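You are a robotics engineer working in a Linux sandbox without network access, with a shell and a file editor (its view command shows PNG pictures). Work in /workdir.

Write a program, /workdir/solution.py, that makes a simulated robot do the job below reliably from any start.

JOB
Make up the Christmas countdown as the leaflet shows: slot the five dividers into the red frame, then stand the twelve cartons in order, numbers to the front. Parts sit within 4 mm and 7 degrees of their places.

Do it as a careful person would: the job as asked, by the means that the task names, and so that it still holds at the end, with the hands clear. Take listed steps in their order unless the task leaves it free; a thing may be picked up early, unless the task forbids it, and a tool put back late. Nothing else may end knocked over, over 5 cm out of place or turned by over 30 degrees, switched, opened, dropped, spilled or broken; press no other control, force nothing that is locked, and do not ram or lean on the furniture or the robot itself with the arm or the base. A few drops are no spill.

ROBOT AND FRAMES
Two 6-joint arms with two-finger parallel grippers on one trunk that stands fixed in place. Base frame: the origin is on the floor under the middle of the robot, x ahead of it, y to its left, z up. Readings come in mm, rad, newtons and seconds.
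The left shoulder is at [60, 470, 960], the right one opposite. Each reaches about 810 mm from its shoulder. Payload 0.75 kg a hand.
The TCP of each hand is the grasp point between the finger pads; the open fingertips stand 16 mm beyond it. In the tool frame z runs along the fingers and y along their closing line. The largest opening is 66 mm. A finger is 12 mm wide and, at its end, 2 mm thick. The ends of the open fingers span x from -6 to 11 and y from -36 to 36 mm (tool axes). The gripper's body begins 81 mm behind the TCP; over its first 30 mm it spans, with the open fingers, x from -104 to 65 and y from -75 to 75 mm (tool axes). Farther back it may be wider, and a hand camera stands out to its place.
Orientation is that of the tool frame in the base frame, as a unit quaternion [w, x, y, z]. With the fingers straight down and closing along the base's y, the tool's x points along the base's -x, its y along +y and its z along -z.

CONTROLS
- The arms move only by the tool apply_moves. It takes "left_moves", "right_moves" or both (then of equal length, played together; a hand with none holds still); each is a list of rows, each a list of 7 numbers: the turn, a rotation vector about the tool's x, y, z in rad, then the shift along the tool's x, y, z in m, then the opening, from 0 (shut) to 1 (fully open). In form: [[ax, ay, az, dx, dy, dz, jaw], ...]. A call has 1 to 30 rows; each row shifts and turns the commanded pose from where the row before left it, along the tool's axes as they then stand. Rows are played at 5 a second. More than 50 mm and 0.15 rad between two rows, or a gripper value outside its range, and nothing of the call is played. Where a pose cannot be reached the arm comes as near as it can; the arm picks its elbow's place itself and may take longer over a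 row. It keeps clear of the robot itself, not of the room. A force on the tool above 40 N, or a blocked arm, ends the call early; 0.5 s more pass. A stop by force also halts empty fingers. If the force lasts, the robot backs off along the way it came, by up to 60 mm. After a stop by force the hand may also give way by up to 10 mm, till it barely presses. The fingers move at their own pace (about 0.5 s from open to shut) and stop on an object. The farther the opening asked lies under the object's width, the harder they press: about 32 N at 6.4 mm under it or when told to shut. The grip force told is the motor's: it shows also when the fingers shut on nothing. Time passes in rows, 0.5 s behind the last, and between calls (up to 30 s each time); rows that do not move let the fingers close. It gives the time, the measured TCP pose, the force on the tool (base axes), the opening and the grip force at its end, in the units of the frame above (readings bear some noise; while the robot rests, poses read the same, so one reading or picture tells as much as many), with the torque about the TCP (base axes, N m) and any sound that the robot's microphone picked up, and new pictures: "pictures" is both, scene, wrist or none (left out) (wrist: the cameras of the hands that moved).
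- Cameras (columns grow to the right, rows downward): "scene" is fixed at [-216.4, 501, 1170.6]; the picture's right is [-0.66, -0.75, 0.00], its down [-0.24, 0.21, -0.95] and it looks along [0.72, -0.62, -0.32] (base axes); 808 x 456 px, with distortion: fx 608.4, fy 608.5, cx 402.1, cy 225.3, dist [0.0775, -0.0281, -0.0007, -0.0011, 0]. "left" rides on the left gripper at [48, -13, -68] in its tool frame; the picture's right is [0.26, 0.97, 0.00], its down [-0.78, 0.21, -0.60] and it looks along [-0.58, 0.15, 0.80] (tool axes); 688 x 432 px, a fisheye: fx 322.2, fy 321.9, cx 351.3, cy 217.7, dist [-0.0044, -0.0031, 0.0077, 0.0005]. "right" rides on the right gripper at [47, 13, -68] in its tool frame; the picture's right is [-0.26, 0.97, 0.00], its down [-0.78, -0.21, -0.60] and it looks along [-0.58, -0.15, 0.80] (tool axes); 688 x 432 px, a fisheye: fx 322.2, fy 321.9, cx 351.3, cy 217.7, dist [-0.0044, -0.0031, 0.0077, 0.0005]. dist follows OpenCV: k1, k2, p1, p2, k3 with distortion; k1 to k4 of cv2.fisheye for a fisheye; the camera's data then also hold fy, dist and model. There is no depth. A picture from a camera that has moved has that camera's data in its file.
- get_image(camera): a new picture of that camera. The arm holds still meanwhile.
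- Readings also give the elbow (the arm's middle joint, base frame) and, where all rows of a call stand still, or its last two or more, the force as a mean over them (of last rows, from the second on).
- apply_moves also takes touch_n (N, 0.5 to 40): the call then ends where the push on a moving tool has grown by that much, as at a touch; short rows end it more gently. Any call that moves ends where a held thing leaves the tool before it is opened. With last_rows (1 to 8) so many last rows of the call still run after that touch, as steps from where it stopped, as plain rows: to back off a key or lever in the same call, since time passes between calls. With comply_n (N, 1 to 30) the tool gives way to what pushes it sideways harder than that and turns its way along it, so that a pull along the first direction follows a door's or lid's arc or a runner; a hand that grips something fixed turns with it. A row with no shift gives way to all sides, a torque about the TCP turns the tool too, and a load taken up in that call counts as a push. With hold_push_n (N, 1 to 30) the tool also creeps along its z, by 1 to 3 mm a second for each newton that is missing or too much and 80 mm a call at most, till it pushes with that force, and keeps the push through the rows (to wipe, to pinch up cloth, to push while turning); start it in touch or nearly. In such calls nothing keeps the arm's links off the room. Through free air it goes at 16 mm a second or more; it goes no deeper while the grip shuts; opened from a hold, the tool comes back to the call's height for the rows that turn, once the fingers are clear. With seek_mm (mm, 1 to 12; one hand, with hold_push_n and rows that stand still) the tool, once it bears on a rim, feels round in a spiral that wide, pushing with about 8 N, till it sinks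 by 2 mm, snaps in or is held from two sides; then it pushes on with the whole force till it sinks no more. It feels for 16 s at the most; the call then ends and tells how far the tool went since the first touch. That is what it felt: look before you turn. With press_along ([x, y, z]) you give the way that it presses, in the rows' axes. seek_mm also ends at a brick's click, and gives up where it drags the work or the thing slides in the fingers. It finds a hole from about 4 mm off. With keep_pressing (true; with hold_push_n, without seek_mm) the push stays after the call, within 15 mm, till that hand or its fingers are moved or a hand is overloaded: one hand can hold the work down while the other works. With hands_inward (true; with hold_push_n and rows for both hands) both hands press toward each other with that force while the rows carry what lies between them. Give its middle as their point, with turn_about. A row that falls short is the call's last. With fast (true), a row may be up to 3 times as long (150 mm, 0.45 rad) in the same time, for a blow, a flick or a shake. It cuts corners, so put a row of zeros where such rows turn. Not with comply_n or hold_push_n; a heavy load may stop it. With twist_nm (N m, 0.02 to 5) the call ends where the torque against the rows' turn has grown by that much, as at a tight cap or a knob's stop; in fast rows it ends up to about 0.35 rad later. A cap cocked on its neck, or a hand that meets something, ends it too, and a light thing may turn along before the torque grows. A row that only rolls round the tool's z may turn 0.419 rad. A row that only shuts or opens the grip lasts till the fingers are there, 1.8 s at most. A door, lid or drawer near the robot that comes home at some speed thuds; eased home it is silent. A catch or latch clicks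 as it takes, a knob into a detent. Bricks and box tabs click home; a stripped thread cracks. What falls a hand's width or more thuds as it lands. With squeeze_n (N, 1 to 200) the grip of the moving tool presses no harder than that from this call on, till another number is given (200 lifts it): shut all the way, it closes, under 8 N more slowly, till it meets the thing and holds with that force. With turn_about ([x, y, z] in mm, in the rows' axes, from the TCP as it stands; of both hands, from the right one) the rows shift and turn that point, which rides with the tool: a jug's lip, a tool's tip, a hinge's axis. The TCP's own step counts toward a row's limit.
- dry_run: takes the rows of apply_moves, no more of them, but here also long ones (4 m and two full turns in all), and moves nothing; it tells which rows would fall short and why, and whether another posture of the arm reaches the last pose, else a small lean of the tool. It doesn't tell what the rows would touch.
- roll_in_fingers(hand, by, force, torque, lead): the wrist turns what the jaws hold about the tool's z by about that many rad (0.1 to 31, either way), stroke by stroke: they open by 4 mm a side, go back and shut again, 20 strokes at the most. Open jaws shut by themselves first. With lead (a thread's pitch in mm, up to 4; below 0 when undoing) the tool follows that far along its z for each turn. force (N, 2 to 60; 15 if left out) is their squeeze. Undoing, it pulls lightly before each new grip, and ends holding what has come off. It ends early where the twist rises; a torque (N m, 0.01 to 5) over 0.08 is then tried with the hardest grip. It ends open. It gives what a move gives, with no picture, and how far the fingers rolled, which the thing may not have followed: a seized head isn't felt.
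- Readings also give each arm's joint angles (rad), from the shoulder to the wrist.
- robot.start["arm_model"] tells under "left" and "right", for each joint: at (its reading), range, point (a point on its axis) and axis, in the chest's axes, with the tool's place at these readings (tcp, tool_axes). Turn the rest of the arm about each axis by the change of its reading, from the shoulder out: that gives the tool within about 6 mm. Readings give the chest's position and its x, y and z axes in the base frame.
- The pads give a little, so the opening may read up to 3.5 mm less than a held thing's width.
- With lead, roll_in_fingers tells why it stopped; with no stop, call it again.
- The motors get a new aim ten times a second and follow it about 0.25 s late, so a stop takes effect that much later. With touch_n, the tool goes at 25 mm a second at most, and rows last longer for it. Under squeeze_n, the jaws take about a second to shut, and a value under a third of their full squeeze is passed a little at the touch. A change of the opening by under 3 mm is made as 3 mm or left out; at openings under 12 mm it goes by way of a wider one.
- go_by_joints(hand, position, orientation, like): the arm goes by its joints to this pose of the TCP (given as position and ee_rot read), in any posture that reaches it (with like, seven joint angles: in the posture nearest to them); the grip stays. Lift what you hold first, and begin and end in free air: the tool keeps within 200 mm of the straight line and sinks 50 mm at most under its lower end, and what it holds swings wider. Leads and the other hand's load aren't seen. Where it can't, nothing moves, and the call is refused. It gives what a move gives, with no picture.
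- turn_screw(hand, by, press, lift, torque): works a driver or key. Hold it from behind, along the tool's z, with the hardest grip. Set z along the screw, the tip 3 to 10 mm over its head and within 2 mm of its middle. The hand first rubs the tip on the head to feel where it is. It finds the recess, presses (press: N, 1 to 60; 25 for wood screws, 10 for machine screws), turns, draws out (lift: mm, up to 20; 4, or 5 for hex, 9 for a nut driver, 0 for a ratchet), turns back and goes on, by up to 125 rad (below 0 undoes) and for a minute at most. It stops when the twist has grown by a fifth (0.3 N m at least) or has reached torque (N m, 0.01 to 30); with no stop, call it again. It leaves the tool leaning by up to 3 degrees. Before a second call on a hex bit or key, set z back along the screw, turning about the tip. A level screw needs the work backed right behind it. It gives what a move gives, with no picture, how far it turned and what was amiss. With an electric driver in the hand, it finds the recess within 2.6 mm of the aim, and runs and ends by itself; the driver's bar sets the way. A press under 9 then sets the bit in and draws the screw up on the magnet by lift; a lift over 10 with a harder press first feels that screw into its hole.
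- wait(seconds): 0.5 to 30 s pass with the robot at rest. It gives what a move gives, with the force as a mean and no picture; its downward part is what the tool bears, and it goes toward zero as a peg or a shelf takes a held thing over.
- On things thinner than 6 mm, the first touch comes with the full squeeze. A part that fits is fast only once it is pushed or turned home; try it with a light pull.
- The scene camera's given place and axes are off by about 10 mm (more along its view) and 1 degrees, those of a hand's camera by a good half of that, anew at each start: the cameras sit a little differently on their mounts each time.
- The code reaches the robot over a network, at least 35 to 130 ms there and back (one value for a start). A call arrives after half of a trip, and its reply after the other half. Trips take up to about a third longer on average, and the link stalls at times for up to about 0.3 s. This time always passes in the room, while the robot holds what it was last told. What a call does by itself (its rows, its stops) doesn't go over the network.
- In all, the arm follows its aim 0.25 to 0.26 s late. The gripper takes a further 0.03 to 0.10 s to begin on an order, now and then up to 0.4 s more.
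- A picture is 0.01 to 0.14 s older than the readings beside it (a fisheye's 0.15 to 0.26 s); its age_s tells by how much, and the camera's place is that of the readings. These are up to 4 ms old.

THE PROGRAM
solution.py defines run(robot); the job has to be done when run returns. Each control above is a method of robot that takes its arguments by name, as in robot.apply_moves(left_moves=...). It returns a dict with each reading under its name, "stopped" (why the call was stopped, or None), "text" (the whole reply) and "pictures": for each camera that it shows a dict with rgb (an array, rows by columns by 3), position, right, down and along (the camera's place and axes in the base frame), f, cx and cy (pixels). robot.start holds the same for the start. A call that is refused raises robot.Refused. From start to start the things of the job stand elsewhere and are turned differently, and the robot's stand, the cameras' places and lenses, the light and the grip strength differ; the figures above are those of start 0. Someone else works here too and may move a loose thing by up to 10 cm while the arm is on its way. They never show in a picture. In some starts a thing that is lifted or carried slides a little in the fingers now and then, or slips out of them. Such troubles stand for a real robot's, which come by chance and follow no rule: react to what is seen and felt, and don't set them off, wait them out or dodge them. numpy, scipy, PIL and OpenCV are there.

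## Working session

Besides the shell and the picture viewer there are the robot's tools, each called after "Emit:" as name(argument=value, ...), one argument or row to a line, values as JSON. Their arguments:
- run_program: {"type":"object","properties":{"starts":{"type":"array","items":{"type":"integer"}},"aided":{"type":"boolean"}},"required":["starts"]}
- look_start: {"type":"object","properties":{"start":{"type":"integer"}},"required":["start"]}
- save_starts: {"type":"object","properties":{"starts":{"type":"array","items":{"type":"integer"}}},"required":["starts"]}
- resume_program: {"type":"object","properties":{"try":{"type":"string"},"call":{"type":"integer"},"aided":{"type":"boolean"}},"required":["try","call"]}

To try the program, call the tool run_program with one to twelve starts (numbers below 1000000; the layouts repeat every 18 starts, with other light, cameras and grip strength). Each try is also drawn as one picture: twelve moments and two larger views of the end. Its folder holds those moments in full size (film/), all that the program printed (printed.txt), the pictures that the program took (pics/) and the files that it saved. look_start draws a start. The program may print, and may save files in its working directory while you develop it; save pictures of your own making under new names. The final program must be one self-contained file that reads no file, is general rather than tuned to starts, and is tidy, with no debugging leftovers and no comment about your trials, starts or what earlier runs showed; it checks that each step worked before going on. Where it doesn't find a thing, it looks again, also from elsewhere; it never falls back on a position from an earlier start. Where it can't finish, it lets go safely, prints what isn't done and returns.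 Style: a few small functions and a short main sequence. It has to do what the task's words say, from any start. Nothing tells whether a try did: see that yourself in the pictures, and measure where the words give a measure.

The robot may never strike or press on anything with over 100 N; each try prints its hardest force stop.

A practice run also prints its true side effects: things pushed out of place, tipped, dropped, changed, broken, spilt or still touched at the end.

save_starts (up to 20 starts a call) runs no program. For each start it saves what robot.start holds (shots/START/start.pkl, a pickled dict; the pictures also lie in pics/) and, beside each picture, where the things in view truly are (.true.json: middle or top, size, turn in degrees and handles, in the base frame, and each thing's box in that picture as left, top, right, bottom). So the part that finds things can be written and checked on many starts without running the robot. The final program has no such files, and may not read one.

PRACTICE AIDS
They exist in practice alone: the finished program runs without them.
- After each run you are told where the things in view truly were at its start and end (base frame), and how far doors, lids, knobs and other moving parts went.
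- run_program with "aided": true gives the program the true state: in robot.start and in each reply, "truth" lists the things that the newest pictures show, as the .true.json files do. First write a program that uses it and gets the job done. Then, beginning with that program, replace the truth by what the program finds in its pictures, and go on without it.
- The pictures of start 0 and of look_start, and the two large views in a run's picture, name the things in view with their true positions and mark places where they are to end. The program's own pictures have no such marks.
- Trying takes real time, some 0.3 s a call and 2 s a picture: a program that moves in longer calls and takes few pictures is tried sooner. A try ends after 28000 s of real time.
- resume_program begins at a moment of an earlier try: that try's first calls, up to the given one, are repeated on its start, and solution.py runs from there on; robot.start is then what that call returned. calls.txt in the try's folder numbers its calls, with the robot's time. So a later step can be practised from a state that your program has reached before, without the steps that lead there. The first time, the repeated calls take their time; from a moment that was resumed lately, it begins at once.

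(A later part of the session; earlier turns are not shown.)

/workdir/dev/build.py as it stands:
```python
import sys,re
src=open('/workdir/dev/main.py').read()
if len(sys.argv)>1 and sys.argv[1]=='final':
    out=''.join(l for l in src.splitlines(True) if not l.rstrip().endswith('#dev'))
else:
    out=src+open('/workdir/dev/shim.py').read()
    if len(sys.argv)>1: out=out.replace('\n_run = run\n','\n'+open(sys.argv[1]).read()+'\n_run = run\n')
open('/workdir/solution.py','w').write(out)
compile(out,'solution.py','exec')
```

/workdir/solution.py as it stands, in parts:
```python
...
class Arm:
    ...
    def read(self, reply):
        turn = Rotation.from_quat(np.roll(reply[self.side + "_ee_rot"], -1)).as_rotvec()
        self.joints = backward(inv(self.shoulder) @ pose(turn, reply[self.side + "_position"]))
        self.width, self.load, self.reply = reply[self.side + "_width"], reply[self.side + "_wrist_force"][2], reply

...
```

Emit:
run_program(
  starts=[740,741,748,747,753],
)

```text
start 740: the program ran to its end; ended at 1098 s after 659 calls; force stops 0; side effects: none; picture: runs/031_start740/film.png
truly, at the start (base frame, mm): long divider middle [333.0, -70.0, 759.0], turned -90.0 degrees; long divider middle [278.0, -70.0, 759.0], turned -90.0 degrees; short divider middle [343.0, 155.0, 759.0], turned -90.0 degrees; short divider middle [283.0, 155.0, 759.0], turned -90.0 degrees; short divider middle [323.0, -295.0, 759.0], turned -90.0 degrees; red favor carton middle [523.0, -370.0, 775.0], turned -85.0 degrees; cream favor carton middle [438.0, 80.0, 775.0], turned -98.0 degrees; green favor carton middle [419.0, -310.0, 775.0], turned -34.0 degrees; pink favor carton middle [523.0, 155.0, 775.0], turned -94.0 degrees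; teal favor carton middle [523.0, -220.0, 775.0], turned -81.0 degrees; gold favor carton middle [438.0, 230.0, 775.0], turned -104.0 degrees; white favor carton middle [523.0, 80.0, 775.0], turned -85.0 degrees; blue favor carton middle [438.0, -370.0, 775.0], turned -98.0 degrees; orange favor carton middle [438.0, 155.0, 775.0], turned -78.0 degrees; purple favor carton middle [438.0, -220.0, 775.0], turned -94.0 degrees; brown favor carton middle [523.0, 230.0, 775.0], turned -81.0 degrees
truly, at the end (base frame, mm): long divider middle [484.0, -71.0, 762.0], turned 90.0 degrees; long divider middle [442.0, -71.0, 762.0], turned 90.0 degrees; short divider middle [463.0, -71.0, 762.0], turned -180.0 degrees; short divider middle [463.0, -29.0, 762.0], turned -180.0 degrees; short divider middle [463.0, -113.0, 762.0], turned 0.0 degrees; red favor carton middle [505.0, -9.0, 778.0], turned 90.0 degrees; cream favor carton middle [506.0, -50.0, 778.0], turned -90.0 degrees; green favor carton middle [505.0, -92.0, 778.0], turned 90.0 degrees; pink favor carton middle [505.0, -133.0, 778.0], turned -90.0 degrees; teal favor carton middle [463.0, -9.0, 778.0], turned -90.0 degrees; gold favor carton middle [463.0, -51.0, 778.0], turned -90.0 degrees; white favor carton middle [463.0, -90.0, 778.0], turned -90.0 degrees; blue favor carton middle [463.0, -135.0, 778.0], turned 90.0 degrees; orange favor carton middle [421.0, -7.0, 778.0], turned -90.0 degrees; purple favor carton middle [420.0, -51.0, 778.0], turned 90.0 degrees; brown favor carton middle [420.0, -92.0, 778.0], turned -89.0 degrees
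Starting over: carton 7 (white) is not where it was
real 1640 cpu 57 calls 659 sim 1098.3

start 741: the program ran to its end; ended at 995 s after 606 calls; force stops 0; side effects: none; picture: runs/031_start741/film.png
truly, at the start (base frame, mm): long divider middle [333.0, 80.0, 759.0], turned -90.0 degrees; long divider middle [278.0, 80.0, 759.0], turned -90.0 degrees; short divider middle [343.0, 305.0, 759.0], turned -90.0 degrees; short divider middle [283.0, 305.0, 759.0], turned -90.0 degrees; short divider middle [323.0, -145.0, 759.0], turned -90.0 degrees; red favor carton middle [530.0, -211.0, 775.0], turned -134.0 degrees; cream favor carton middle [438.0, 230.0, 775.0], turned -98.0 degrees; green favor carton middle [428.0, -143.0, 775.0], turned 122.0 degrees; pink favor carton middle [523.0, 305.0, 775.0], turned -94.0 degrees; teal favor carton middle [523.0, -70.0, 775.0], turned -81.0 degrees; gold favor carton middle [438.0, 380.0, 775.0], turned -104.0 degrees; white favor carton middle [523.0, 230.0, 775.0], turned -85.0 degrees; blue favor carton middle [438.0, -220.0, 775.0], turned -98.0 degrees; orange favor carton middle [439.0, 291.0, 775.0], turned -131.0 degrees; purple favor carton middle [438.0, -70.0, 775.0], turned -94.0 degrees; brown favor carton middle [523.0, 380.0, 775.0], turned -81.0 degrees
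truly, at the end (base frame, mm): long divider middle [485.0, 79.0, 762.0], turned -90.0 degrees; long divider middle [443.0, 79.0, 762.0], turned -90.0 degrees; short divider middle [463.0, 121.0, 762.0], turned 0.0 degrees; short divider middle [464.0, 79.0, 762.0], turned -180.0 degrees; short divider middle [463.0, 37.0, 762.0], turned 0.0 degrees; red favor carton middle [506.0, 141.0, 778.0], turned -90.0 degrees; cream favor carton middle [505.0, 99.0, 778.0], turned -90.0 degrees; green favor carton middle [506.0, 58.0, 778.0], turned 91.0 degrees; pink favor carton middle [506.0, 15.0, 778.0], turned -90.0 degrees; teal favor carton middle [462.0, 142.0, 778.0], turned -90.0 degrees; gold favor carton middle [464.0, 100.0, 778.0], turned -89.0 degrees; white favor carton middle [464.0, 58.0, 778.0], turned -90.0 degrees; blue favor carton middle [464.0, 18.0, 778.0], turned 90.0 degrees; orange favor carton middle [421.0, 142.0, 778.0], turned -90.0 degrees; purple favor carton middle [421.0, 101.0, 778.0], turned -90.0 degrees; brown favor carton middle [421.0, 59.0, 778.0], turned -89.0 degrees
real 1530 cpu 54 calls 606 sim 995.3

start 748: the program ran to its end; ended at 1053 s after 636 calls; force stops 0; side effects: none; picture: runs/031_start748/film.png
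truly, at the start (base frame, mm): long divider middle [333.0, -20.0, 759.0], turned -90.0 degrees; long divider middle [278.0, -20.0, 759.0], turned -90.0 degrees; short divider middle [343.0, 205.0, 759.0], turned -90.0 degrees; short divider middle [283.0, 205.0, 759.0], turned -90.0 degrees; short divider middle [323.0, -245.0, 759.0], turned -90.0 degrees; red favor carton middle [511.0, -334.0, 775.0], turned 111.0 degrees; cream favor carton middle [447.0, 125.0, 775.0], turned 163.0 degrees; green favor carton middle [438.0, -245.0, 775.0], turned -78.0 degrees; pink favor carton middle [504.0, 196.0, 775.0], turned -67.0 degrees; teal favor carton middle [523.0, -170.0, 775.0], turned -81.0 degrees; gold favor carton middle [438.0, 280.0, 775.0], turned -104.0 degrees; white favor carton middle [523.0, 130.0, 775.0], turned -85.0 degrees; blue favor carton middle [438.0, -320.0, 775.0], turned -98.0 degrees; orange favor carton middle [438.0, 205.0, 775.0], turned -78.0 degrees; purple favor carton middle [438.0, -170.0, 775.0], turned -94.0 degrees; brown favor carton middle [523.0, 280.0, 775.0], turned -81.0 degrees
truly, at the end (base frame, mm): long divider middle [484.0, -19.0, 762.0], turned -90.0 degrees; long divider middle [442.0, -19.0, 762.0], turned -90.0 degrees; short divider middle [463.0, -19.0, 762.0], turned 0.0 degrees; short divider middle [463.0, 23.0, 762.0], turned -180.0 degrees; short divider middle [463.0, -62.0, 762.0], turned 0.0 degrees; red favor carton middle [503.0, 44.0, 778.0], turned -90.0 degrees; cream favor carton middle [505.0, 2.0, 778.0], turned 90.0 degrees; green favor carton middle [505.0, -39.0, 778.0], turned 90.0 degrees; pink favor carton middle [505.0, -81.0, 778.0], turned -90.0 degrees; teal favor carton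 middle [461.0, 45.0, 778.0], turned -90.0 degrees; gold favor carton middle [462.0, 2.0, 778.0], turned -90.0 degrees; white favor carton middle [462.0, -39.0, 778.0], turned -89.0 degrees; blue favor carton middle [463.0, -82.0, 778.0], turned 90.0 degrees; orange favor carton middle [421.0, 43.0, 778.0], turned -90.0 degrees; purple favor carton middle [420.0, 1.0, 778.0], turned 90.0 degrees; brown favor carton middle [421.0, -42.0, 778.0], turned -90.0 degrees
real 1580 cpu 58 calls 636 sim 1052.7

start 747: the program ran to its end; ended at 1194 s after 752 calls; force stops 0; side effects: none; picture: runs/031_start747/film.png
truly, at the start (base frame, mm): long divider middle [383.0, 80.0, 759.0], turned -90.0 degrees; long divider middle [328.0, 80.0, 759.0], turned -90.0 degrees; short divider middle [393.0, 305.0, 759.0], turned -90.0 degrees; short divider middle [333.0, 305.0, 759.0], turned -90.0 degrees; short divider middle [373.0, -145.0, 759.0], turned -90.0 degrees; red favor carton middle [573.0, -220.0, 775.0], turned -85.0 degrees; cream favor carton middle [488.0, 230.0, 775.0], turned -98.0 degrees; green favor carton middle [507.0, -133.0, 775.0], turned -43.0 degrees; pink favor carton middle [573.0, 305.0, 775.0], turned -94.0 degrees; teal favor carton middle [583.0, -80.0, 775.0], turned -63.0 degrees; gold favor carton middle [508.0, 389.0, 775.0], turned -132.0 degrees; white favor carton middle [573.0, 230.0, 775.0], turned -85.0 degrees; blue favor carton middle [488.0, -220.0, 775.0], turned -98.0 degrees; orange favor carton middle [488.0, 305.0, 775.0], turned -78.0 degrees; purple favor carton middle [488.0, -70.0, 775.0], turned -94.0 degrees; brown favor carton middle [590.0, 371.0, 775.0], turned 60.0 degrees
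truly, at the end (base frame, mm): long divider middle [534.0, 79.0, 762.0], turned -90.0 degrees; long divider middle [492.0, 79.0, 762.0], turned -90.0 degrees; short divider middle [512.0, 121.0, 762.0], turned 0.0 degrees; short divider middle [512.0, 79.0, 762.0], turned 0.0 degrees; short divider middle [512.0, 38.0, 762.0], turned 0.0 degrees; red favor carton middle [554.0, 144.0, 778.0], turned -90.0 degrees; cream favor carton middle [555.0, 102.0, 778.0], turned -90.0 degrees; green favor carton middle [555.0, 60.0, 778.0], turned 90.0 degrees; pink favor carton middle [555.0, 15.0, 778.0], turned -90.0 degrees; teal favor carton middle [513.0, 141.0, 778.0], turned -90.0 degrees; gold favor carton middle [514.0, 101.0, 778.0], turned -90.0 degrees; white favor carton middle [514.0, 58.0, 778.0], turned -90.0 degrees; blue favor carton middle [512.0, 17.0, 778.0], turned -90.0 degrees; orange favor carton middle [471.0, 142.0, 778.0], turned -90.0 degrees; purple favor carton middle [472.0, 101.0, 778.0], turned -90.0 degrees; brown favor carton middle [470.0, 60.0, 778.0], turned 90.0 degrees
Starting over: carton 1 (red) is not where it was
real 1827 cpu 71 calls 752 sim 1193.6

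start 753: the program ran to its end; ended at 1158 s after 703 calls; force stops 0; side effects: none; picture: runs/031_start753/film.png
truly, at the start (base frame, mm): long divider middle [383.0, -70.0, 759.0], turned -90.0 degrees; long divider middle [328.0, -70.0, 759.0], turned -90.0 degrees; short divider middle [393.0, 155.0, 759.0], turned -90.0 degrees; short divider middle [333.0, 155.0, 759.0], turned -90.0 degrees; short divider middle [373.0, -295.0, 759.0], turned -90.0 degrees; red favor carton middle [573.0, -370.0, 775.0], turned -85.0 degrees; cream favor carton middle [488.0, 80.0, 775.0], turned -98.0 degrees; green favor carton middle [488.0, -295.0, 775.0], turned -78.0 degrees; pink favor carton middle [573.0, 155.0, 775.0], turned -94.0 degrees; teal favor carton middle [573.0, -220.0, 775.0], turned -81.0 degrees; gold favor carton middle [488.0, 230.0, 775.0], turned -104.0 degrees; white favor carton middle [583.0, 97.0, 775.0], turned -42.0 degrees; blue favor carton middle [488.0, -370.0, 775.0], turned -98.0 degrees; orange favor carton middle [488.0, 155.0, 775.0], turned -78.0 degrees; purple favor carton middle [488.0, -220.0, 775.0], turned -94.0 degrees; brown favor carton middle [581.0, 242.0, 775.0], turned -49.0 degrees
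truly, at the end (base frame, mm): long divider middle [535.0, -72.0, 762.0], turned -90.0 degrees; long divider middle [493.0, -71.0, 762.0], turned 90.0 degrees; short divider middle [514.0, -29.0, 762.0], turned 179.0 degrees; short divider middle [514.0, -71.0, 762.0], turned 179.0 degrees; short divider middle [513.0, -113.0, 762.0], turned 0.0 degrees; red favor carton middle [556.0, -9.0, 778.0], turned 88.0 degrees; cream favor carton middle [555.0, -50.0, 778.0], turned -90.0 degrees; green favor carton middle [555.0, -91.0, 778.0], turned 89.0 degrees; pink favor carton middle [555.0, -135.0, 778.0], turned -91.0 degrees; teal favor carton middle [515.0, -7.0, 778.0], turned -90.0 degrees; gold favor carton middle [513.0, -49.0, 778.0], turned 89.0 degrees; white favor carton middle [512.0, -92.0, 778.0], turned -90.0 degrees; blue favor carton middle [513.0, -133.0, 778.0], turned 89.0 degrees; orange favor carton middle [471.0, -7.0, 778.0], turned -90.0 degrees; purple favor carton middle [472.0, -49.0, 778.0], turned 90.0 degrees; brown favor carton middle [470.0, -91.0, 778.0], turned 90.0 degrees
real 1744 cpu 61 calls 703 sim 1157.6
```

```bash
cd /workdir && for d in runs/031_*; do echo "$d $(grep 'RESULT slide' $d/notes.txt | sed -E 's/.*\] \[/[/; s/ +/ /g' | tr '\n' ' ')"; done; python dev/build.py final && cmp solution.py dev/final_2.py && grep -n "slide_frame, 0" solution.py && python -c "print([s%18 for s in (200016,210007,220004,230009,240012,250002,260006,270013,280013,290015,300005,310000)])"
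```

```text
runs/031_start740 [ 0.36 -0.23 0.52] [ 0.47 -0.63 0.57] [0.37 0.7 0.05] 
runs/031_start741 [-0.36 -0.44 -0.41] [-0.53 -0.33 -0.44] [-0.03 0.4 -0.48] 
runs/031_start747 [0.12 0.36 0.38] [-0.05 -1.18 -0.25] [-0.18 -1.5 -0.11] 
runs/031_start748 [ 0.56 -0.34 0.98] [ 0.36 -1.9 0.69] [ 0.34 -0.27 0.83] 
runs/031_start753 [ 0.02 0.12 -0.67] [ 0.15 0.34 -0.43] [-0.54 0.38 -1.06] 
1234:        bench.insist(bench.slide_frame, 0, 1.8)
[0, 1, 8, 5, 0, 0, 14, 13, 5, 17, 17, 4]
```

Emit:
run_program(
  starts=[180000,198002,216004,234006,252007,270011,288012,306013,324014,342015,360016,378017],
)

```text
start 180000: the program ran to its end; ended at 1260 s after 709 calls; force stops 0; side effects: none; picture: runs/032_start180000/film.png
truly, at the start (base frame, mm): long divider middle [433.0, -20.0, 759.0], turned -90.0 degrees; long divider middle [378.0, -20.0, 759.0], turned -90.0 degrees; short divider middle [443.0, 205.0, 759.0], turned -90.0 degrees; short divider middle [383.0, 205.0, 759.0], turned -90.0 degrees; short divider middle [423.0, -245.0, 759.0], turned -90.0 degrees; red favor carton middle [634.0, -331.0, 775.0], turned 142.0 degrees; cream favor carton middle [549.0, 128.0, 775.0], turned -71.0 degrees; green favor carton middle [538.0, -245.0, 775.0], turned -78.0 degrees; pink favor carton middle [623.0, 205.0, 775.0], turned -94.0 degrees; teal favor carton middle [623.0, -170.0, 775.0], turned -81.0 degrees; gold favor carton middle [538.0, 280.0, 775.0], turned -104.0 degrees; white favor carton middle [623.0, 130.0, 775.0], turned -85.0 degrees; blue favor carton middle [538.0, -320.0, 775.0], turned -98.0 degrees; orange favor carton middle [538.0, 205.0, 775.0], turned -78.0 degrees; purple favor carton middle [538.0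, -170.0, 775.0], turned -94.0 degrees; brown favor carton middle [641.0, 266.0, 775.0], turned 25.0 degrees
truly, at the end (base frame, mm): long divider middle [584.0, -20.0, 762.0], turned -90.0 degrees; long divider middle [542.0, -20.0, 762.0], turned -90.0 degrees; short divider middle [563.0, 22.0, 762.0], turned 0.0 degrees; short divider middle [563.0, -20.0, 762.0], turned 0.0 degrees; short divider middle [563.0, -62.0, 762.0], turned 0.0 degrees; red favor carton middle [606.0, 41.0, 778.0], turned -90.0 degrees; cream favor carton middle [605.0, 1.0, 778.0], turned -90.0 degrees; green favor carton middle [604.0, -41.0, 778.0], turned -90.0 degrees; pink favor carton middle [604.0, -84.0, 778.0], turned -90.0 degrees; teal favor carton middle [562.0, 42.0, 778.0], turned -90.0 degrees; gold favor carton middle [562.0, 0.0, 778.0], turned -90.0 degrees; white favor carton middle [562.0, -41.0, 778.0], turned -90.0 degrees; blue favor carton middle [563.0, -83.0, 778.0], turned 90.0 degrees; orange favor carton middle [522.0, 42.0, 778.0], turned -91.0 degrees; purple favor carton middle [521.0, 0.0, 778.0], turned -90.0 degrees; brown favor carton middle [520.0, -41.0, 778.0], turned -90.0 degrees
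Starting over: carton 12 (grey) is not where it was

start 198002: the program ran to its end; ended at 1039 s after 600 calls; force stops 0; side effects: none; picture: runs/032_start198002/film.png
truly, at the start (base frame, mm): long divider middle [333.0, -70.0, 759.0], turned -90.0 degrees; long divider middle [278.0, -70.0, 759.0], turned -90.0 degrees; short divider middle [343.0, 155.0, 759.0], turned -90.0 degrees; short divider middle [283.0, 155.0, 759.0], turned -90.0 degrees; short divider middle [323.0, -295.0, 759.0], turned -90.0 degrees; red favor carton middle [523.0, -370.0, 775.0], turned -85.0 degrees; cream favor carton middle [438.0, 80.0, 775.0], turned -98.0 degrees; green favor carton middle [419.0, -310.0, 775.0], turned -34.0 degrees; pink favor carton middle [523.0, 155.0, 775.0], turned -94.0 degrees; teal favor carton middle [523.0, -220.0, 775.0], turned -81.0 degrees; gold favor carton middle [438.0, 230.0, 775.0], turned -104.0 degrees; white favor carton middle [523.0, 80.0, 775.0], turned -85.0 degrees; blue favor carton middle [438.0, -370.0, 775.0], turned -98.0 degrees; orange favor carton middle [438.0, 155.0, 775.0], turned -78.0 degrees; purple favor carton middle [438.0, -220.0, 775.0], turned -94.0 degrees; brown favor carton middle [523.0, 230.0, 775.0], turned -81.0 degrees
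truly, at the end (base frame, mm): long divider middle [484.0, -71.0, 762.0], turned 90.0 degrees; long divider middle [442.0, -71.0, 762.0], turned 90.0 degrees; short divider middle [463.0, -28.0, 762.0], turned 0.0 degrees; short divider middle [463.0, -70.0, 762.0], turned -180.0 degrees; short divider middle [463.0, -112.0, 762.0], turned 0.0 degrees; red favor carton middle [507.0, -6.0, 778.0], turned 90.0 degrees; cream favor carton middle [505.0, -49.0, 778.0], turned -90.0 degrees; green favor carton middle [504.0, -90.0, 778.0], turned 90.0 degrees; pink favor carton middle [504.0, -135.0, 778.0], turned -90.0 degrees; teal favor carton middle [462.0, -6.0, 778.0], turned -90.0 degrees; gold favor carton middle [462.0, -49.0, 778.0], turned -90.0 degrees; white favor carton middle [462.0, -90.0, 778.0], turned -90.0 degrees; blue favor carton middle [463.0, -133.0, 778.0], turned 90.0 degrees; orange favor carton middle [420.0, -8.0, 778.0], turned -90.0 degrees; purple favor carton middle [420.0, -49.0, 778.0], turned 90.0 degrees; brown favor carton middle [420.0, -90.0, 778.0], turned -90.0 degrees

start 216004: the program ran to its end; ended at 1132 s after 686 calls; force stops 0; side effects: none; picture: runs/032_start216004/film.png
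truly, at the start (base frame, mm): long divider middle [433.0, 80.0, 759.0], turned -90.0 degrees; long divider middle [378.0, 80.0, 759.0], turned -90.0 degrees; short divider middle [443.0, 305.0, 759.0], turned -90.0 degrees; short divider middle [383.0, 305.0, 759.0], turned -90.0 degrees; short divider middle [423.0, -145.0, 759.0], turned -90.0 degrees; red favor carton middle [623.0, -220.0, 775.0], turned -85.0 degrees; cream favor carton middle [538.0, 230.0, 775.0], turned -98.0 degrees; green favor carton middle [538.0, -145.0, 775.0], turned -78.0 degrees; pink favor carton middle [623.0, 305.0, 775.0], turned -94.0 degrees; teal favor carton middle [610.0, -65.0, 775.0], turned 112.0 degrees; gold favor carton middle [548.0, 374.0, 775.0], turned 0.0 degrees; white favor carton middle [623.0, 230.0, 775.0], turned -85.0 degrees; blue favor carton middle [538.0, -220.0, 775.0], turned -98.0 degrees; orange favor carton middle [538.0, 305.0, 775.0], turned -78.0 degrees; purple favor carton middle [538.0, -70.0, 775.0], turned -94.0 degrees; brown favor carton middle [623.0, 380.0, 775.0], turned -81.0 degrees
truly, at the end (base frame, mm): long divider middle [583.0, 80.0, 762.0], turned -90.0 degrees; long divider middle [541.0, 80.0, 762.0], turned -90.0 degrees; short divider middle [562.0, 122.0, 762.0], turned 0.0 degrees; short divider middle [562.0, 80.0, 762.0], turned 0.0 degrees; short divider middle [562.0, 38.0, 762.0], turned 0.0 degrees; red favor carton middle [605.0, 142.0, 778.0], turned -89.0 degrees; cream favor carton middle [604.0, 99.0, 778.0], turned -90.0 degrees; green favor carton middle [605.0, 59.0, 778.0], turned -91.0 degrees; pink favor carton middle [605.0, 16.0, 778.0], turned -90.0 degrees; teal favor carton middle [560.0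, 143.0, 778.0], turned 90.0 degrees; gold favor carton middle [562.0, 100.0, 778.0], turned -89.0 degrees; white favor carton middle [561.0, 58.0, 778.0], turned -90.0 degrees; blue favor carton middle [562.0, 16.0, 778.0], turned -90.0 degrees; orange favor carton middle [521.0, 143.0, 778.0], turned -90.0 degrees; purple favor carton middle [520.0, 101.0, 778.0], turned -90.0 degrees; brown favor carton middle [518.0, 60.0, 778.0], turned -90.0 degrees

start 234006: the program ran to its end; ended at 1138 s after 709 calls; force stops 0; side effects: none; picture: runs/032_start234006/film.png
truly, at the start (base frame, mm): long divider middle [433.0, 80.0, 759.0], turned -90.0 degrees; long divider middle [378.0, 80.0, 759.0], turned -90.0 degrees; short divider middle [443.0, 305.0, 759.0], turned -90.0 degrees; short divider middle [383.0, 305.0, 759.0], turned -90.0 degrees; short divider middle [423.0, -145.0, 759.0], turned -90.0 degrees; red favor carton middle [610.0, -204.0, 775.0], turned -13.0 degrees; cream favor carton middle [538.0, 230.0, 775.0], turned -98.0 degrees; green favor carton middle [557.0, -141.0, 775.0], turned 49.0 degrees; pink favor carton middle [623.0, 305.0, 775.0], turned -94.0 degrees; teal favor carton middle [623.0, -70.0, 775.0], turned -81.0 degrees; gold favor carton middle [548.0, 375.0, 775.0], turned 127.0 degrees; white favor carton middle [623.0, 230.0, 775.0], turned -85.0 degrees; blue favor carton middle [538.0, -220.0, 775.0], turned -98.0 degrees; orange favor carton middle [538.0, 305.0, 775.0], turned -78.0 degrees; purple favor carton middle [539.0, -51.0, 775.0], turned -80.0 degrees; brown favor carton middle [623.0, 380.0, 775.0], turned -81.0 degrees
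truly, at the end (base frame, mm): long divider middle [584.0, 80.0, 762.0], turned -90.0 degrees; long divider middle [542.0, 80.0, 762.0], turned -90.0 degrees; short divider middle [563.0, 122.0, 762.0], turned 0.0 degrees; short divider middle [563.0, 80.0, 762.0], turned 0.0 degrees; short divider middle [563.0, 38.0, 762.0], turned 0.0 degrees; red favor carton middle [605.0, 144.0, 778.0], turned 90.0 degrees; cream favor carton middle [606.0, 102.0, 778.0], turned -90.0 degrees; green favor carton middle [605.0, 58.0, 778.0], turned 90.0 degrees; pink favor carton middle [605.0, 19.0, 778.0], turned -90.0 degrees; teal favor carton middle [564.0, 143.0, 778.0], turned -90.0 degrees; gold favor carton middle [564.0, 101.0, 778.0], turned 90.0 degrees; white favor carton middle [564.0, 59.0, 778.0], turned -90.0 degrees; blue favor carton middle [563.0, 19.0, 778.0], turned -90.0 degrees; orange favor carton middle [520.0, 144.0, 778.0], turned -90.0 degrees; purple favor carton middle [520.0, 100.0, 778.0], turned -90.0 degrees; brown favor carton middle [520.0, 59.0, 778.0], turned -90.0 degrees
Starting over: carton 8 (blue) is not where it was

start 252007: the program ran to its end; ended at 1097 s after 678 calls; force stops 0; side effects: none; picture: runs/032_start252007/film.png
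truly, at the start (base frame, mm): long divider middle [433.0, 80.0, 759.0], turned -90.0 degrees; long divider middle [378.0, 80.0, 759.0], turned -90.0 degrees; short divider middle [443.0, 305.0, 759.0], turned -90.0 degrees; short divider middle [383.0, 305.0, 759.0], turned -90.0 degrees; short divider middle [423.0, -145.0, 759.0], turned -90.0 degrees; red favor carton middle [623.0, -220.0, 775.0], turned -85.0 degrees; cream favor carton middle [538.0, 230.0, 775.0], turned -98.0 degrees; green favor carton middle [538.0, -145.0, 775.0], turned -78.0 degrees; pink favor carton middle [611.0, 300.0, 775.0], turned -149.0 degrees; teal favor carton middle [623.0, -70.0, 775.0], turned -81.0 degrees; gold favor carton middle [553.0, 393.0, 775.0], turned 89.0 degrees; white favor carton middle [623.0, 230.0, 775.0], turned -85.0 degrees; blue favor carton middle [538.0, -220.0, 775.0], turned -98.0 degrees; orange favor carton middle [541.0, 291.0, 775.0], turned 24.0 degrees; purple favor carton middle [542.0, -51.0, 775.0], turned 67.0 degrees; brown favor carton middle [623.0, 380.0, 775.0], turned -81.0 degrees
truly, at the end (base frame, mm): long divider middle [583.0, 80.0, 762.0], turned -90.0 degrees; long divider middle [542.0, 79.0, 762.0], turned -90.0 degrees; short divider middle [562.0, 122.0, 762.0], turned 0.0 degrees; short divider middle [563.0, 80.0, 762.0], turned 0.0 degrees; short divider middle [563.0, 37.0, 762.0], turned 0.0 degrees; red favor carton middle [603.0, 143.0, 778.0], turned -90.0 degrees; cream favor carton middle [605.0, 102.0, 778.0], turned -90.0 degrees; green favor carton middle [604.0, 60.0, 778.0], turned -90.0 degrees; pink favor carton middle [604.0, 17.0, 778.0], turned 90.0 degrees; teal favor carton middle [561.0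, 142.0, 778.0], turned -90.0 degrees; gold favor carton middle [562.0, 101.0, 778.0], turned 90.0 degrees; white favor carton middle [562.0, 58.0, 778.0], turned -90.0 degrees; blue favor carton middle [564.0, 16.0, 778.0], turned -90.0 degrees; orange favor carton middle [522.0, 141.0, 778.0], turned 90.0 degrees; purple favor carton middle [522.0, 100.0, 778.0], turned 90.0 degrees; brown favor carton middle [520.0, 60.0, 778.0], turned -90.0 degrees

start 270011: the program ran to its end; ended at 967 s after 576 calls; force stops 0; side effects: none; picture: runs/032_start270011/film.png
truly, at the start (base frame, mm): long divider middle [333.0, -20.0, 759.0], turned -90.0 degrees; long divider middle [278.0, -20.0, 759.0], turned -90.0 degrees; short divider middle [343.0, 205.0, 759.0], turned -90.0 degrees; short divider middle [283.0, 205.0, 759.0], turned -90.0 degrees; short divider middle [323.0, -245.0, 759.0], turned -90.0 degrees; red favor carton middle [543.0, -305.0, 775.0], turned 64.0 degrees; cream favor carton middle [438.0, 130.0, 775.0], turned -98.0 degrees; green favor carton middle [438.0, -245.0, 775.0], turned -78.0 degrees; pink favor carton middle [523.0, 205.0, 775.0], turned -94.0 degrees; teal favor carton middle [538.0, -171.0, 775.0], turned 17.0 degrees; gold favor carton middle [438.0, 280.0, 775.0], turned -104.0 degrees; white favor carton middle [540.0, 145.0, 775.0], turned 104.0 degrees; blue favor carton middle [447.0, -314.0, 775.0], turned -44.0 degrees; orange favor carton middle [438.0, 205.0, 775.0], turned -78.0 degrees; purple favor carton middle [447.0, -180.0, 775.0], turned 13.0 degrees; brown favor carton middle [523.0, 280.0, 775.0], turned -81.0 degrees
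truly, at the end (base frame, mm): long divider middle [484.0, -19.0, 762.0], turned -89.0 degrees; long divider middle [442.0, -20.0, 762.0], turned -89.0 degrees; short divider middle [463.0, -20.0, 762.0], turned 1.0 degrees; short divider middle [462.0, 22.0, 762.0], turned -179.0 degrees; short divider middle [463.0, -62.0, 762.0], turned 1.0 degrees; red favor carton middle [505.0, 43.0, 778.0], turned 91.0 degrees; cream favor carton middle [506.0, 1.0, 778.0], turned -89.0 degrees; green favor carton middle [505.0, -41.0, 778.0], turned 90.0 degrees; pink favor carton middle [505.0, -84.0, 778.0], turned -90.0 degrees; teal favor carton middle [464.0, 44.0, 778.0], turned 90.0 degrees; gold favor carton middle [464.0, 1.0, 778.0], turned -89.0 degrees; white favor carton middle [464.0, -40.0, 778.0], turned 90.0 degrees; blue favor carton middle [464.0, -83.0, 778.0], turned 90.0 degrees; orange favor carton middle [421.0, 44.0, 778.0], turned -89.0 degrees; purple favor carton middle [421.0, 1.0, 778.0], turned 91.0 degrees; brown favor carton middle [422.0, -41.0, 778.0], turned -89.0 degrees

start 288012: the program ran to its end; ended at 1125 s after 662 calls; force stops 0; side effects: none; picture: runs/032_start288012/film.png
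truly, at the start (base frame, mm): long divider middle [333.0, 80.0, 759.0], turned -90.0 degrees; long divider middle [278.0, 80.0, 759.0], turned -90.0 degrees; short divider middle [343.0, 305.0, 759.0], turned -90.0 degrees; short divider middle [283.0, 305.0, 759.0], turned -90.0 degrees; short divider middle [323.0, -145.0, 759.0], turned -90.0 degrees; red favor carton middle [523.0, -220.0, 775.0], turned -85.0 degrees; cream favor carton middle [438.0, 230.0, 775.0], turned -98.0 degrees; green favor carton middle [438.0, -145.0, 775.0], turned -78.0 degrees; pink favor carton middle [523.0, 305.0, 775.0], turned -94.0 degrees; teal favor carton middle [523.0, -70.0, 775.0], turned -81.0 degrees; gold favor carton middle [438.0, 380.0, 775.0], turned -104.0 degrees; white favor carton middle [523.0, 230.0, 775.0], turned -85.0 degrees; blue favor carton middle [438.0, -220.0, 775.0], turned -98.0 degrees; orange favor carton middle [423.0, 311.0, 775.0], turned 68.0 degrees; purple favor carton middle [438.0, -70.0, 775.0], turned -94.0 degrees; brown favor carton middle [523.0, 380.0, 775.0], turned -81.0 degrees
truly, at the end (base frame, mm): long divider middle [484.0, 81.0, 762.0], turned -90.0 degrees; long divider middle [442.0, 81.0, 762.0], turned -90.0 degrees; short divider middle [463.0, 81.0, 762.0], turned 0.0 degrees; short divider middle [462.0, 123.0, 762.0], turned -180.0 degrees; short divider middle [463.0, 38.0, 762.0], turned 0.0 degrees; red favor carton middle [503.0, 145.0, 778.0], turned 90.0 degrees; cream favor carton middle [503.0, 103.0, 778.0], turned -90.0 degrees; green favor carton middle [503.0, 61.0, 778.0], turned -90.0 degrees; pink favor carton middle [503.0, 19.0, 778.0], turned -90.0 degrees; teal favor carton middle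 [461.0, 144.0, 778.0], turned -89.0 degrees; gold favor carton middle [462.0, 103.0, 778.0], turned -90.0 degrees; white favor carton middle [461.0, 60.0, 778.0], turned -90.0 degrees; blue favor carton middle [462.0, 18.0, 778.0], turned 90.0 degrees; orange favor carton middle [419.0, 144.0, 778.0], turned 90.0 degrees; purple favor carton middle [419.0, 103.0, 778.0], turned -89.0 degrees; brown favor carton middle [421.0, 60.0, 778.0], turned -89.0 degrees
Starting over: carton 5 (teal) is not where it was

start 306013: the program ran to its end; ended at 1016 s after 611 calls; force stops 0; side effects: none; picture: runs/032_start306013/film.png
truly, at the start (base frame, mm): long divider middle [333.0, -70.0, 759.0], turned -90.0 degrees; long divider middle [278.0, -70.0, 759.0], turned -90.0 degrees; short divider middle [343.0, 155.0, 759.0], turned -90.0 degrees; short divider middle [283.0, 155.0, 759.0], turned -90.0 degrees; short divider middle [323.0, -295.0, 759.0], turned -90.0 degrees; red favor carton middle [523.0, -370.0, 775.0], turned -85.0 degrees; cream favor carton middle [438.0, 80.0, 775.0], turned -98.0 degrees; green favor carton middle [438.0, -295.0, 775.0], turned -78.0 degrees; pink favor carton middle [523.0, 155.0, 775.0], turned -94.0 degrees; teal favor carton middle [523.0, -220.0, 775.0], turned -81.0 degrees; gold favor carton middle [422.0, 230.0, 775.0], turned -162.0 degrees; white favor carton middle [523.0, 80.0, 775.0], turned -85.0 degrees; blue favor carton middle [438.0, -370.0, 775.0], turned -98.0 degrees; orange favor carton middle [438.0, 155.0, 775.0], turned -78.0 degrees; purple favor carton middle [418.0, -205.0, 775.0], turned 50.0 degrees; brown favor carton middle [523.0, 230.0, 775.0], turned -81.0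 degrees
truly, at the end (base frame, mm): long divider middle [484.0, -71.0, 762.0], turned -90.0 degrees; long divider middle [442.0, -71.0, 762.0], turned -90.0 degrees; short divider middle [463.0, -70.0, 762.0], turned 180.0 degrees; short divider middle [464.0, -29.0, 762.0], turned 180.0 degrees; short divider middle [463.0, -113.0, 762.0], turned 180.0 degrees; red favor carton middle [507.0, -7.0, 778.0], turned -91.0 degrees; cream favor carton middle [505.0, -49.0, 778.0], turned -90.0 degrees; green favor carton middle [506.0, -91.0, 778.0], turned -91.0 degrees; pink favor carton middle [506.0, -132.0, 778.0], turned -90.0 degrees; teal favor carton middle [464.0, -6.0, 778.0], turned -90.0 degrees; gold favor carton middle [463.0, -49.0, 778.0], turned -90.0 degrees; white favor carton middle [462.0, -90.0, 778.0], turned -90.0 degrees; blue favor carton middle [463.0, -133.0, 778.0], turned -90.0 degrees; orange favor carton middle [422.0, -7.0, 778.0], turned -90.0 degrees; purple favor carton middle [422.0, -50.0, 778.0], turned 90.0 degrees; brown favor carton middle [421.0, -91.0, 778.0], turned -90.0 degrees
Starting over: carton 5 (teal) is not where it was

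start 324014: the program ran to its end; ended at 1172 s after 697 calls; force stops 0; side effects: none; picture: runs/032_start324014/film.png
truly, at the start (base frame, mm): long divider middle [433.0, 30.0, 759.0], turned -90.0 degrees; long divider middle [378.0, 30.0, 759.0], turned -90.0 degrees; short divider middle [443.0, 255.0, 759.0], turned -90.0 degrees; short divider middle [383.0, 255.0, 759.0], turned -90.0 degrees; short divider middle [423.0, -195.0, 759.0], turned -90.0 degrees; red favor carton middle [623.0, -270.0, 775.0], turned -85.0 degrees; cream favor carton middle [538.0, 180.0, 775.0], turned -98.0 degrees; green favor carton middle [538.0, -195.0, 775.0], turned -78.0 degrees; pink favor carton middle [623.0, 255.0, 775.0], turned -94.0 degrees; teal favor carton middle [623.0, -120.0, 775.0], turned -81.0 degrees; gold favor carton middle [538.0, 330.0, 775.0], turned -104.0 degrees; white favor carton middle [623.0, 180.0, 775.0], turned -85.0 degrees; blue favor carton middle [538.0, -270.0, 775.0], turned -98.0 degrees; orange favor carton middle [546.0, 241.0, 775.0], turned -121.0 degrees; purple favor carton middle [538.0, -120.0, 775.0], turned -94.0 degrees; brown favor carton middle [623.0, 330.0, 775.0], turned -81.0 degrees
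truly, at the end (base frame, mm): long divider middle [584.0, 30.0, 762.0], turned -90.0 degrees; long divider middle [542.0, 30.0, 762.0], turned -90.0 degrees; short divider middle [563.0, 30.0, 762.0], turned 0.0 degrees; short divider middle [563.0, 72.0, 762.0], turned 0.0 degrees; short divider middle [563.0, -12.0, 762.0], turned 0.0 degrees; red favor carton middle [603.0, 92.0, 778.0], turned -90.0 degrees; cream favor carton middle [604.0, 49.0, 778.0], turned -90.0 degrees; green favor carton middle [604.0, 9.0, 778.0], turned -90.0 degrees; pink favor carton middle [604.0, -33.0, 778.0], turned -90.0 degrees; teal favor carton middle [563.0, 94.0, 778.0], turned -90.0 degrees; gold favor carton middle [562.0, 52.0, 778.0], turned -90.0 degrees; white favor carton middle [563.0, 7.0, 778.0], turned -90.0 degrees; blue favor carton middle [562.0, -34.0, 778.0], turned -90.0 degrees; orange favor carton middle [519.0, 92.0, 778.0], turned -90.0 degrees; purple favor carton middle [520.0, 50.0, 778.0], turned -90.0 degrees; brown favor carton middle [520.0, 10.0, 778.0], turned -89.0 degrees
Starting over: carton 4 (pink) is not where it was

start 342015: the program ran to its end; ended at 1070 s after 604 calls; force stops 0; side effects: none; picture: runs/032_start342015/film.png
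truly, at the start (base frame, mm): long divider middle [383.0, -70.0, 759.0], turned -90.0 degrees; long divider middle [328.0, -70.0, 759.0], turned -90.0 degrees; short divider middle [393.0, 155.0, 759.0], turned -90.0 degrees; short divider middle [333.0, 155.0, 759.0], turned -90.0 degrees; short divider middle [373.0, -295.0, 759.0], turned -90.0 degrees; red favor carton middle [573.0, -370.0, 775.0], turned -85.0 degrees; cream favor carton middle [488.0, 80.0, 775.0], turned -98.0 degrees; green favor carton middle [488.0, -295.0, 775.0], turned -78.0 degrees; pink favor carton middle [573.0, 155.0, 775.0], turned -94.0 degrees; teal favor carton middle [573.0, -220.0, 775.0], turned -81.0 degrees; gold favor carton middle [488.0, 230.0, 775.0], turned -104.0 degrees; white favor carton middle [583.0, 97.0, 775.0], turned -42.0 degrees; blue favor carton middle [488.0, -370.0, 775.0], turned -98.0 degrees; orange favor carton middle [488.0, 155.0, 775.0], turned -78.0 degrees; purple favor carton middle [488.0, -220.0, 775.0], turned -94.0 degrees; brown favor carton middle [581.0, 242.0, 775.0], turned -49.0 degrees
truly, at the end (base frame, mm): long divider middle [534.0, -70.0, 762.0], turned -90.0 degrees; long divider middle [492.0, -70.0, 762.0], turned 90.0 degrees; short divider middle [513.0, -28.0, 762.0], turned -180.0 degrees; short divider middle [513.0, -70.0, 762.0], turned -180.0 degrees; short divider middle [513.0, -113.0, 762.0], turned 0.0 degrees; red favor carton middle [553.0, -7.0, 778.0], turned 90.0 degrees; cream favor carton middle [556.0, -50.0, 778.0], turned -90.0 degrees; green favor carton middle [554.0, -92.0, 778.0], turned 90.0 degrees; pink favor carton middle [556.0, -134.0, 778.0], turned -90.0 degrees; teal favor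 carton middle [514.0, -6.0, 778.0], turned -90.0 degrees; gold favor carton middle [513.0, -50.0, 778.0], turned 90.0 degrees; white favor carton middle [512.0, -93.0, 778.0], turned -90.0 degrees; blue favor carton middle [512.0, -133.0, 778.0], turned 90.0 degrees; orange favor carton middle [469.0, -6.0, 778.0], turned -89.0 degrees; purple favor carton middle [472.0, -49.0, 778.0], turned 90.0 degrees; brown favor carton middle [472.0, -91.0, 778.0], turned -89.0 degrees

start 360016: the program ran to its end; ended at 1057 s after 617 calls; force stops 0; side effects: none; picture: runs/032_start360016/film.png
truly, at the start (base frame, mm): long divider middle [383.0, 30.0, 759.0], turned -90.0 degrees; long divider middle [328.0, 30.0, 759.0], turned -90.0 degrees; short divider middle [393.0, 255.0, 759.0], turned -90.0 degrees; short divider middle [333.0, 255.0, 759.0], turned -90.0 degrees; short divider middle [373.0, -195.0, 759.0], turned -90.0 degrees; red favor carton middle [573.0, -270.0, 775.0], turned -85.0 degrees; cream favor carton middle [488.0, 180.0, 775.0], turned -98.0 degrees; green favor carton middle [488.0, -195.0, 775.0], turned -78.0 degrees; pink favor carton middle [573.0, 255.0, 775.0], turned -94.0 degrees; teal favor carton middle [573.0, -120.0, 775.0], turned -81.0 degrees; gold favor carton middle [504.0, 337.0, 775.0], turned 67.0 degrees; white favor carton middle [573.0, 180.0, 775.0], turned -85.0 degrees; blue favor carton middle [487.0, -283.0, 775.0], turned 175.0 degrees; orange favor carton middle [488.0, 255.0, 775.0], turned -78.0 degrees; purple favor carton middle [488.0, -120.0, 775.0], turned -94.0 degrees; brown favor carton middle [573.0, 330.0, 775.0], turned -81.0 degrees
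truly, at the end (base frame, mm): long divider middle [534.0, 31.0, 762.0], turned -90.0 degrees; long divider middle [492.0, 31.0, 762.0], turned -90.0 degrees; short divider middle [513.0, 31.0, 762.0], turned 0.0 degrees; short divider middle [513.0, 73.0, 762.0], turned 0.0 degrees; short divider middle [513.0, -11.0, 762.0], turned 0.0 degrees; red favor carton middle [555.0, 93.0, 778.0], turned -90.0 degrees; cream favor carton middle [555.0, 50.0, 778.0], turned -90.0 degrees; green favor carton middle [556.0, 9.0, 778.0], turned -89.0 degrees; pink favor carton middle [555.0, -33.0, 778.0], turned -90.0 degrees; teal favor carton middle [513.0, 94.0, 778.0], turned -90.0 degrees; gold favor carton middle [514.0, 51.0, 778.0], turned 90.0 degrees; white favor carton middle [512.0, 10.0, 778.0], turned -90.0 degrees; blue favor carton middle [514.0, -31.0, 778.0], turned 90.0 degrees; orange favor carton middle [471.0, 93.0, 778.0], turned -90.0 degrees; purple favor carton middle [471.0, 50.0, 778.0], turned -90.0 degrees; brown favor carton middle [471.0, 9.0, 778.0], turned -90.0 degrees

start 378017: the program ran to its end; ended at 1089 s after 681 calls; force stops 0; side effects: none; picture: runs/032_start378017/film.png
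truly, at the start (base frame, mm): long divider middle [433.0, 30.0, 759.0], turned -90.0 degrees; long divider middle [378.0, 30.0, 759.0], turned -90.0 degrees; short divider middle [443.0, 255.0, 759.0], turned -90.0 degrees; short divider middle [383.0, 255.0, 759.0], turned -90.0 degrees; short divider middle [423.0, -195.0, 759.0], turned -90.0 degrees; red favor carton middle [623.0, -270.0, 775.0], turned -85.0 degrees; cream favor carton middle [518.0, 167.0, 775.0], turned -172.0 degrees; green favor carton middle [538.0, -195.0, 775.0], turned -78.0 degrees; pink favor carton middle [623.0, 255.0, 775.0], turned -94.0 degrees; teal favor carton middle [610.0, -113.0, 775.0], turned 64.0 degrees; gold favor carton middle [538.0, 330.0, 775.0], turned -104.0 degrees; white favor carton middle [623.0, 180.0, 775.0], turned -85.0 degrees; blue favor carton middle [538.0, -270.0, 775.0], turned -98.0 degrees; orange favor carton middle [538.0, 255.0, 775.0], turned -78.0 degrees; purple favor carton middle [538.0, -120.0, 775.0], turned -94.0 degrees; brown favor carton middle [623.0, 330.0, 775.0], turned -81.0 degrees
truly, at the end (base frame, mm): long divider middle [584.0, 30.0, 762.0], turned -91.0 degrees; long divider middle [542.0, 31.0, 762.0], turned -91.0 degrees; short divider middle [563.0, 30.0, 762.0], turned -1.0 degrees; short divider middle [563.0, 73.0, 762.0], turned -1.0 degrees; short divider middle [563.0, -12.0, 762.0], turned -1.0 degrees; red favor carton middle [605.0, 92.0, 778.0], turned -90.0 degrees; cream favor carton middle [606.0, 50.0, 778.0], turned 90.0 degrees; green favor carton middle [605.0, 10.0, 778.0], turned -91.0 degrees; pink favor carton middle [603.0, -34.0, 778.0], turned -91.0 degrees; teal favor carton middle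 [563.0, 94.0, 778.0], turned 89.0 degrees; gold favor carton middle [563.0, 52.0, 778.0], turned -90.0 degrees; white favor carton middle [562.0, 10.0, 778.0], turned -91.0 degrees; blue favor carton middle [562.0, -34.0, 778.0], turned -91.0 degrees; orange favor carton middle [521.0, 95.0, 778.0], turned -91.0 degrees; purple favor carton middle [521.0, 50.0, 778.0], turned -91.0 degrees; brown favor carton middle [520.0, 9.0, 778.0], turned -90.0 degrees
```

```bash
cd /workdir && cmp solution.py runs/032_start180000/solution.py && echo same file; grep -n go_by_joints runs/032_start180000/calls.txt | cut -c1-100; sed -n 1,6p runs/032_start180000/calls.txt | cut -c1-140; python - <<'E'
import cv2,glob,numpy as np
ims=[]
for d in sorted(glob.glob('/workdir/runs/032_*'),key=lambda d:int(d.split('start')[1])):
    fs=sorted((f for f in glob.glob(d+'/pics/*.png') if 'scene' not in f),key=lambda f:int(f.split('/')[-1].split('_')[0]))
    im=cv2.imread(fs[-5])[::-1,::-1][200:432,200:500].copy()
    im=cv2.resize(im,None,fx=1.25,fy=1.25,interpolation=cv2.INTER_CUBIC)
    cv2.putText(im,d.split('start')[1],(5,18),0,.6,(0,255,255),2); ims.append(im)
cv2.imwrite('/workdir/dev/a.png',np.vstack([np.hstack(ims[i:i+4]) for i in range(0,12,4)]))
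E
```

```text
same file
1:1 1.9 s go_by_joints
2:2 3.6 s go_by_joints
634:634 1111.4 s go_by_joints
1 1.9 s go_by_joints
2 3.6 s go_by_joints
3 8.2 s apply_moves
4 9.1 s apply_moves
5 10.9 s apply_moves
6 11.7 s apply_moves
```

View /workdir/dev/a.png

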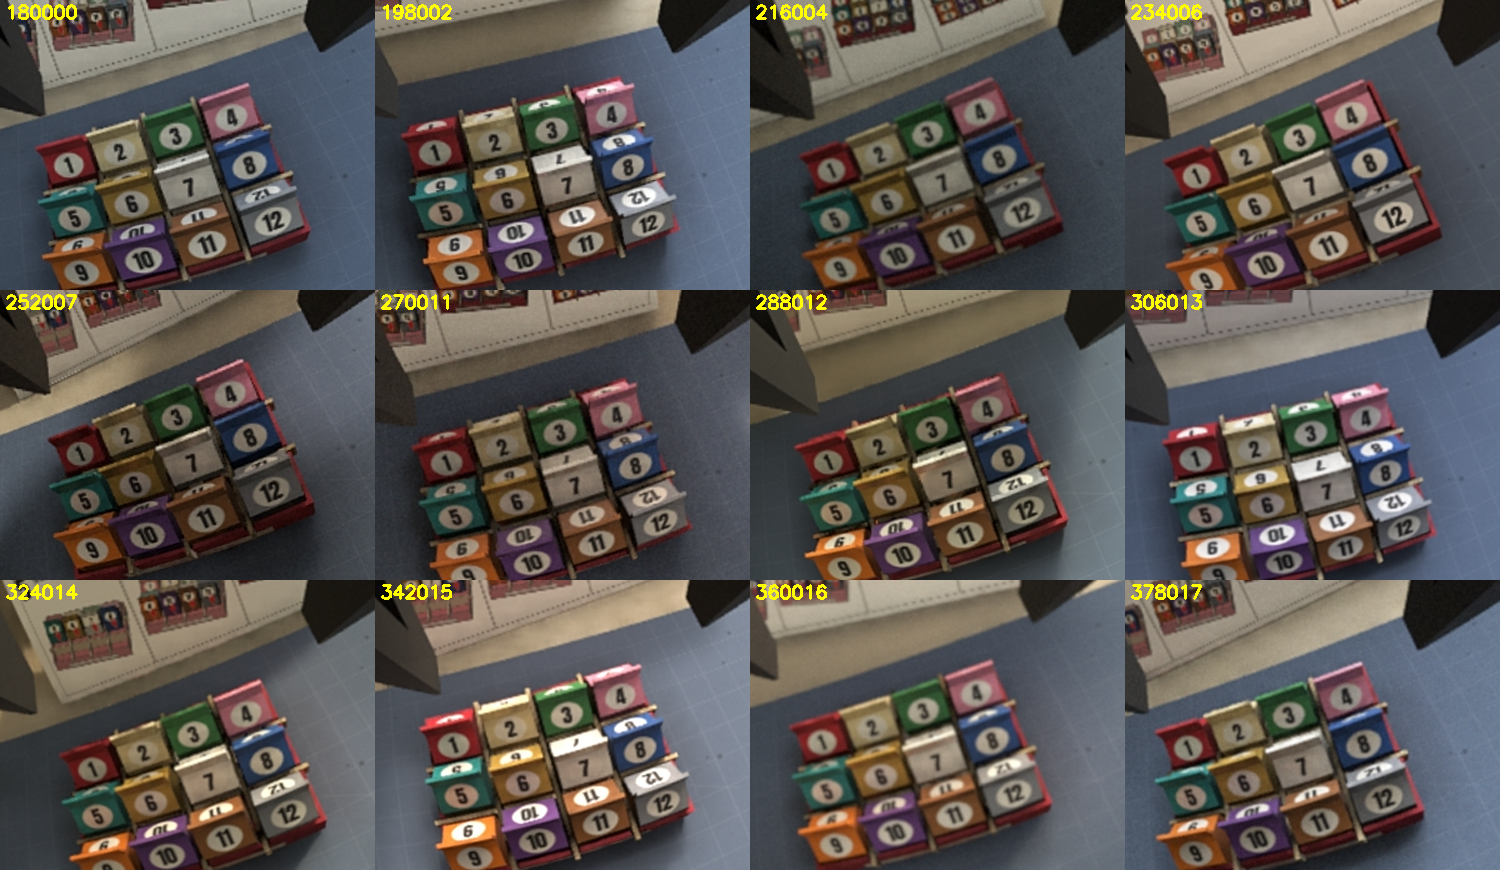

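```bash
cd /workdir && cmp solution.py dev/final_2.py && echo same && python -c "import ast;ast.parse(open('solution.py').read());print('parses')" && wc -l solution.py && grep -nE "open\(|pickle|imwrite|\.save\(|truth|aided" solution.py; ls -d */ | head -30
```

```text
same
parses
1241 solution.py
dev/
pics/
runs/
shots/
start0/
```

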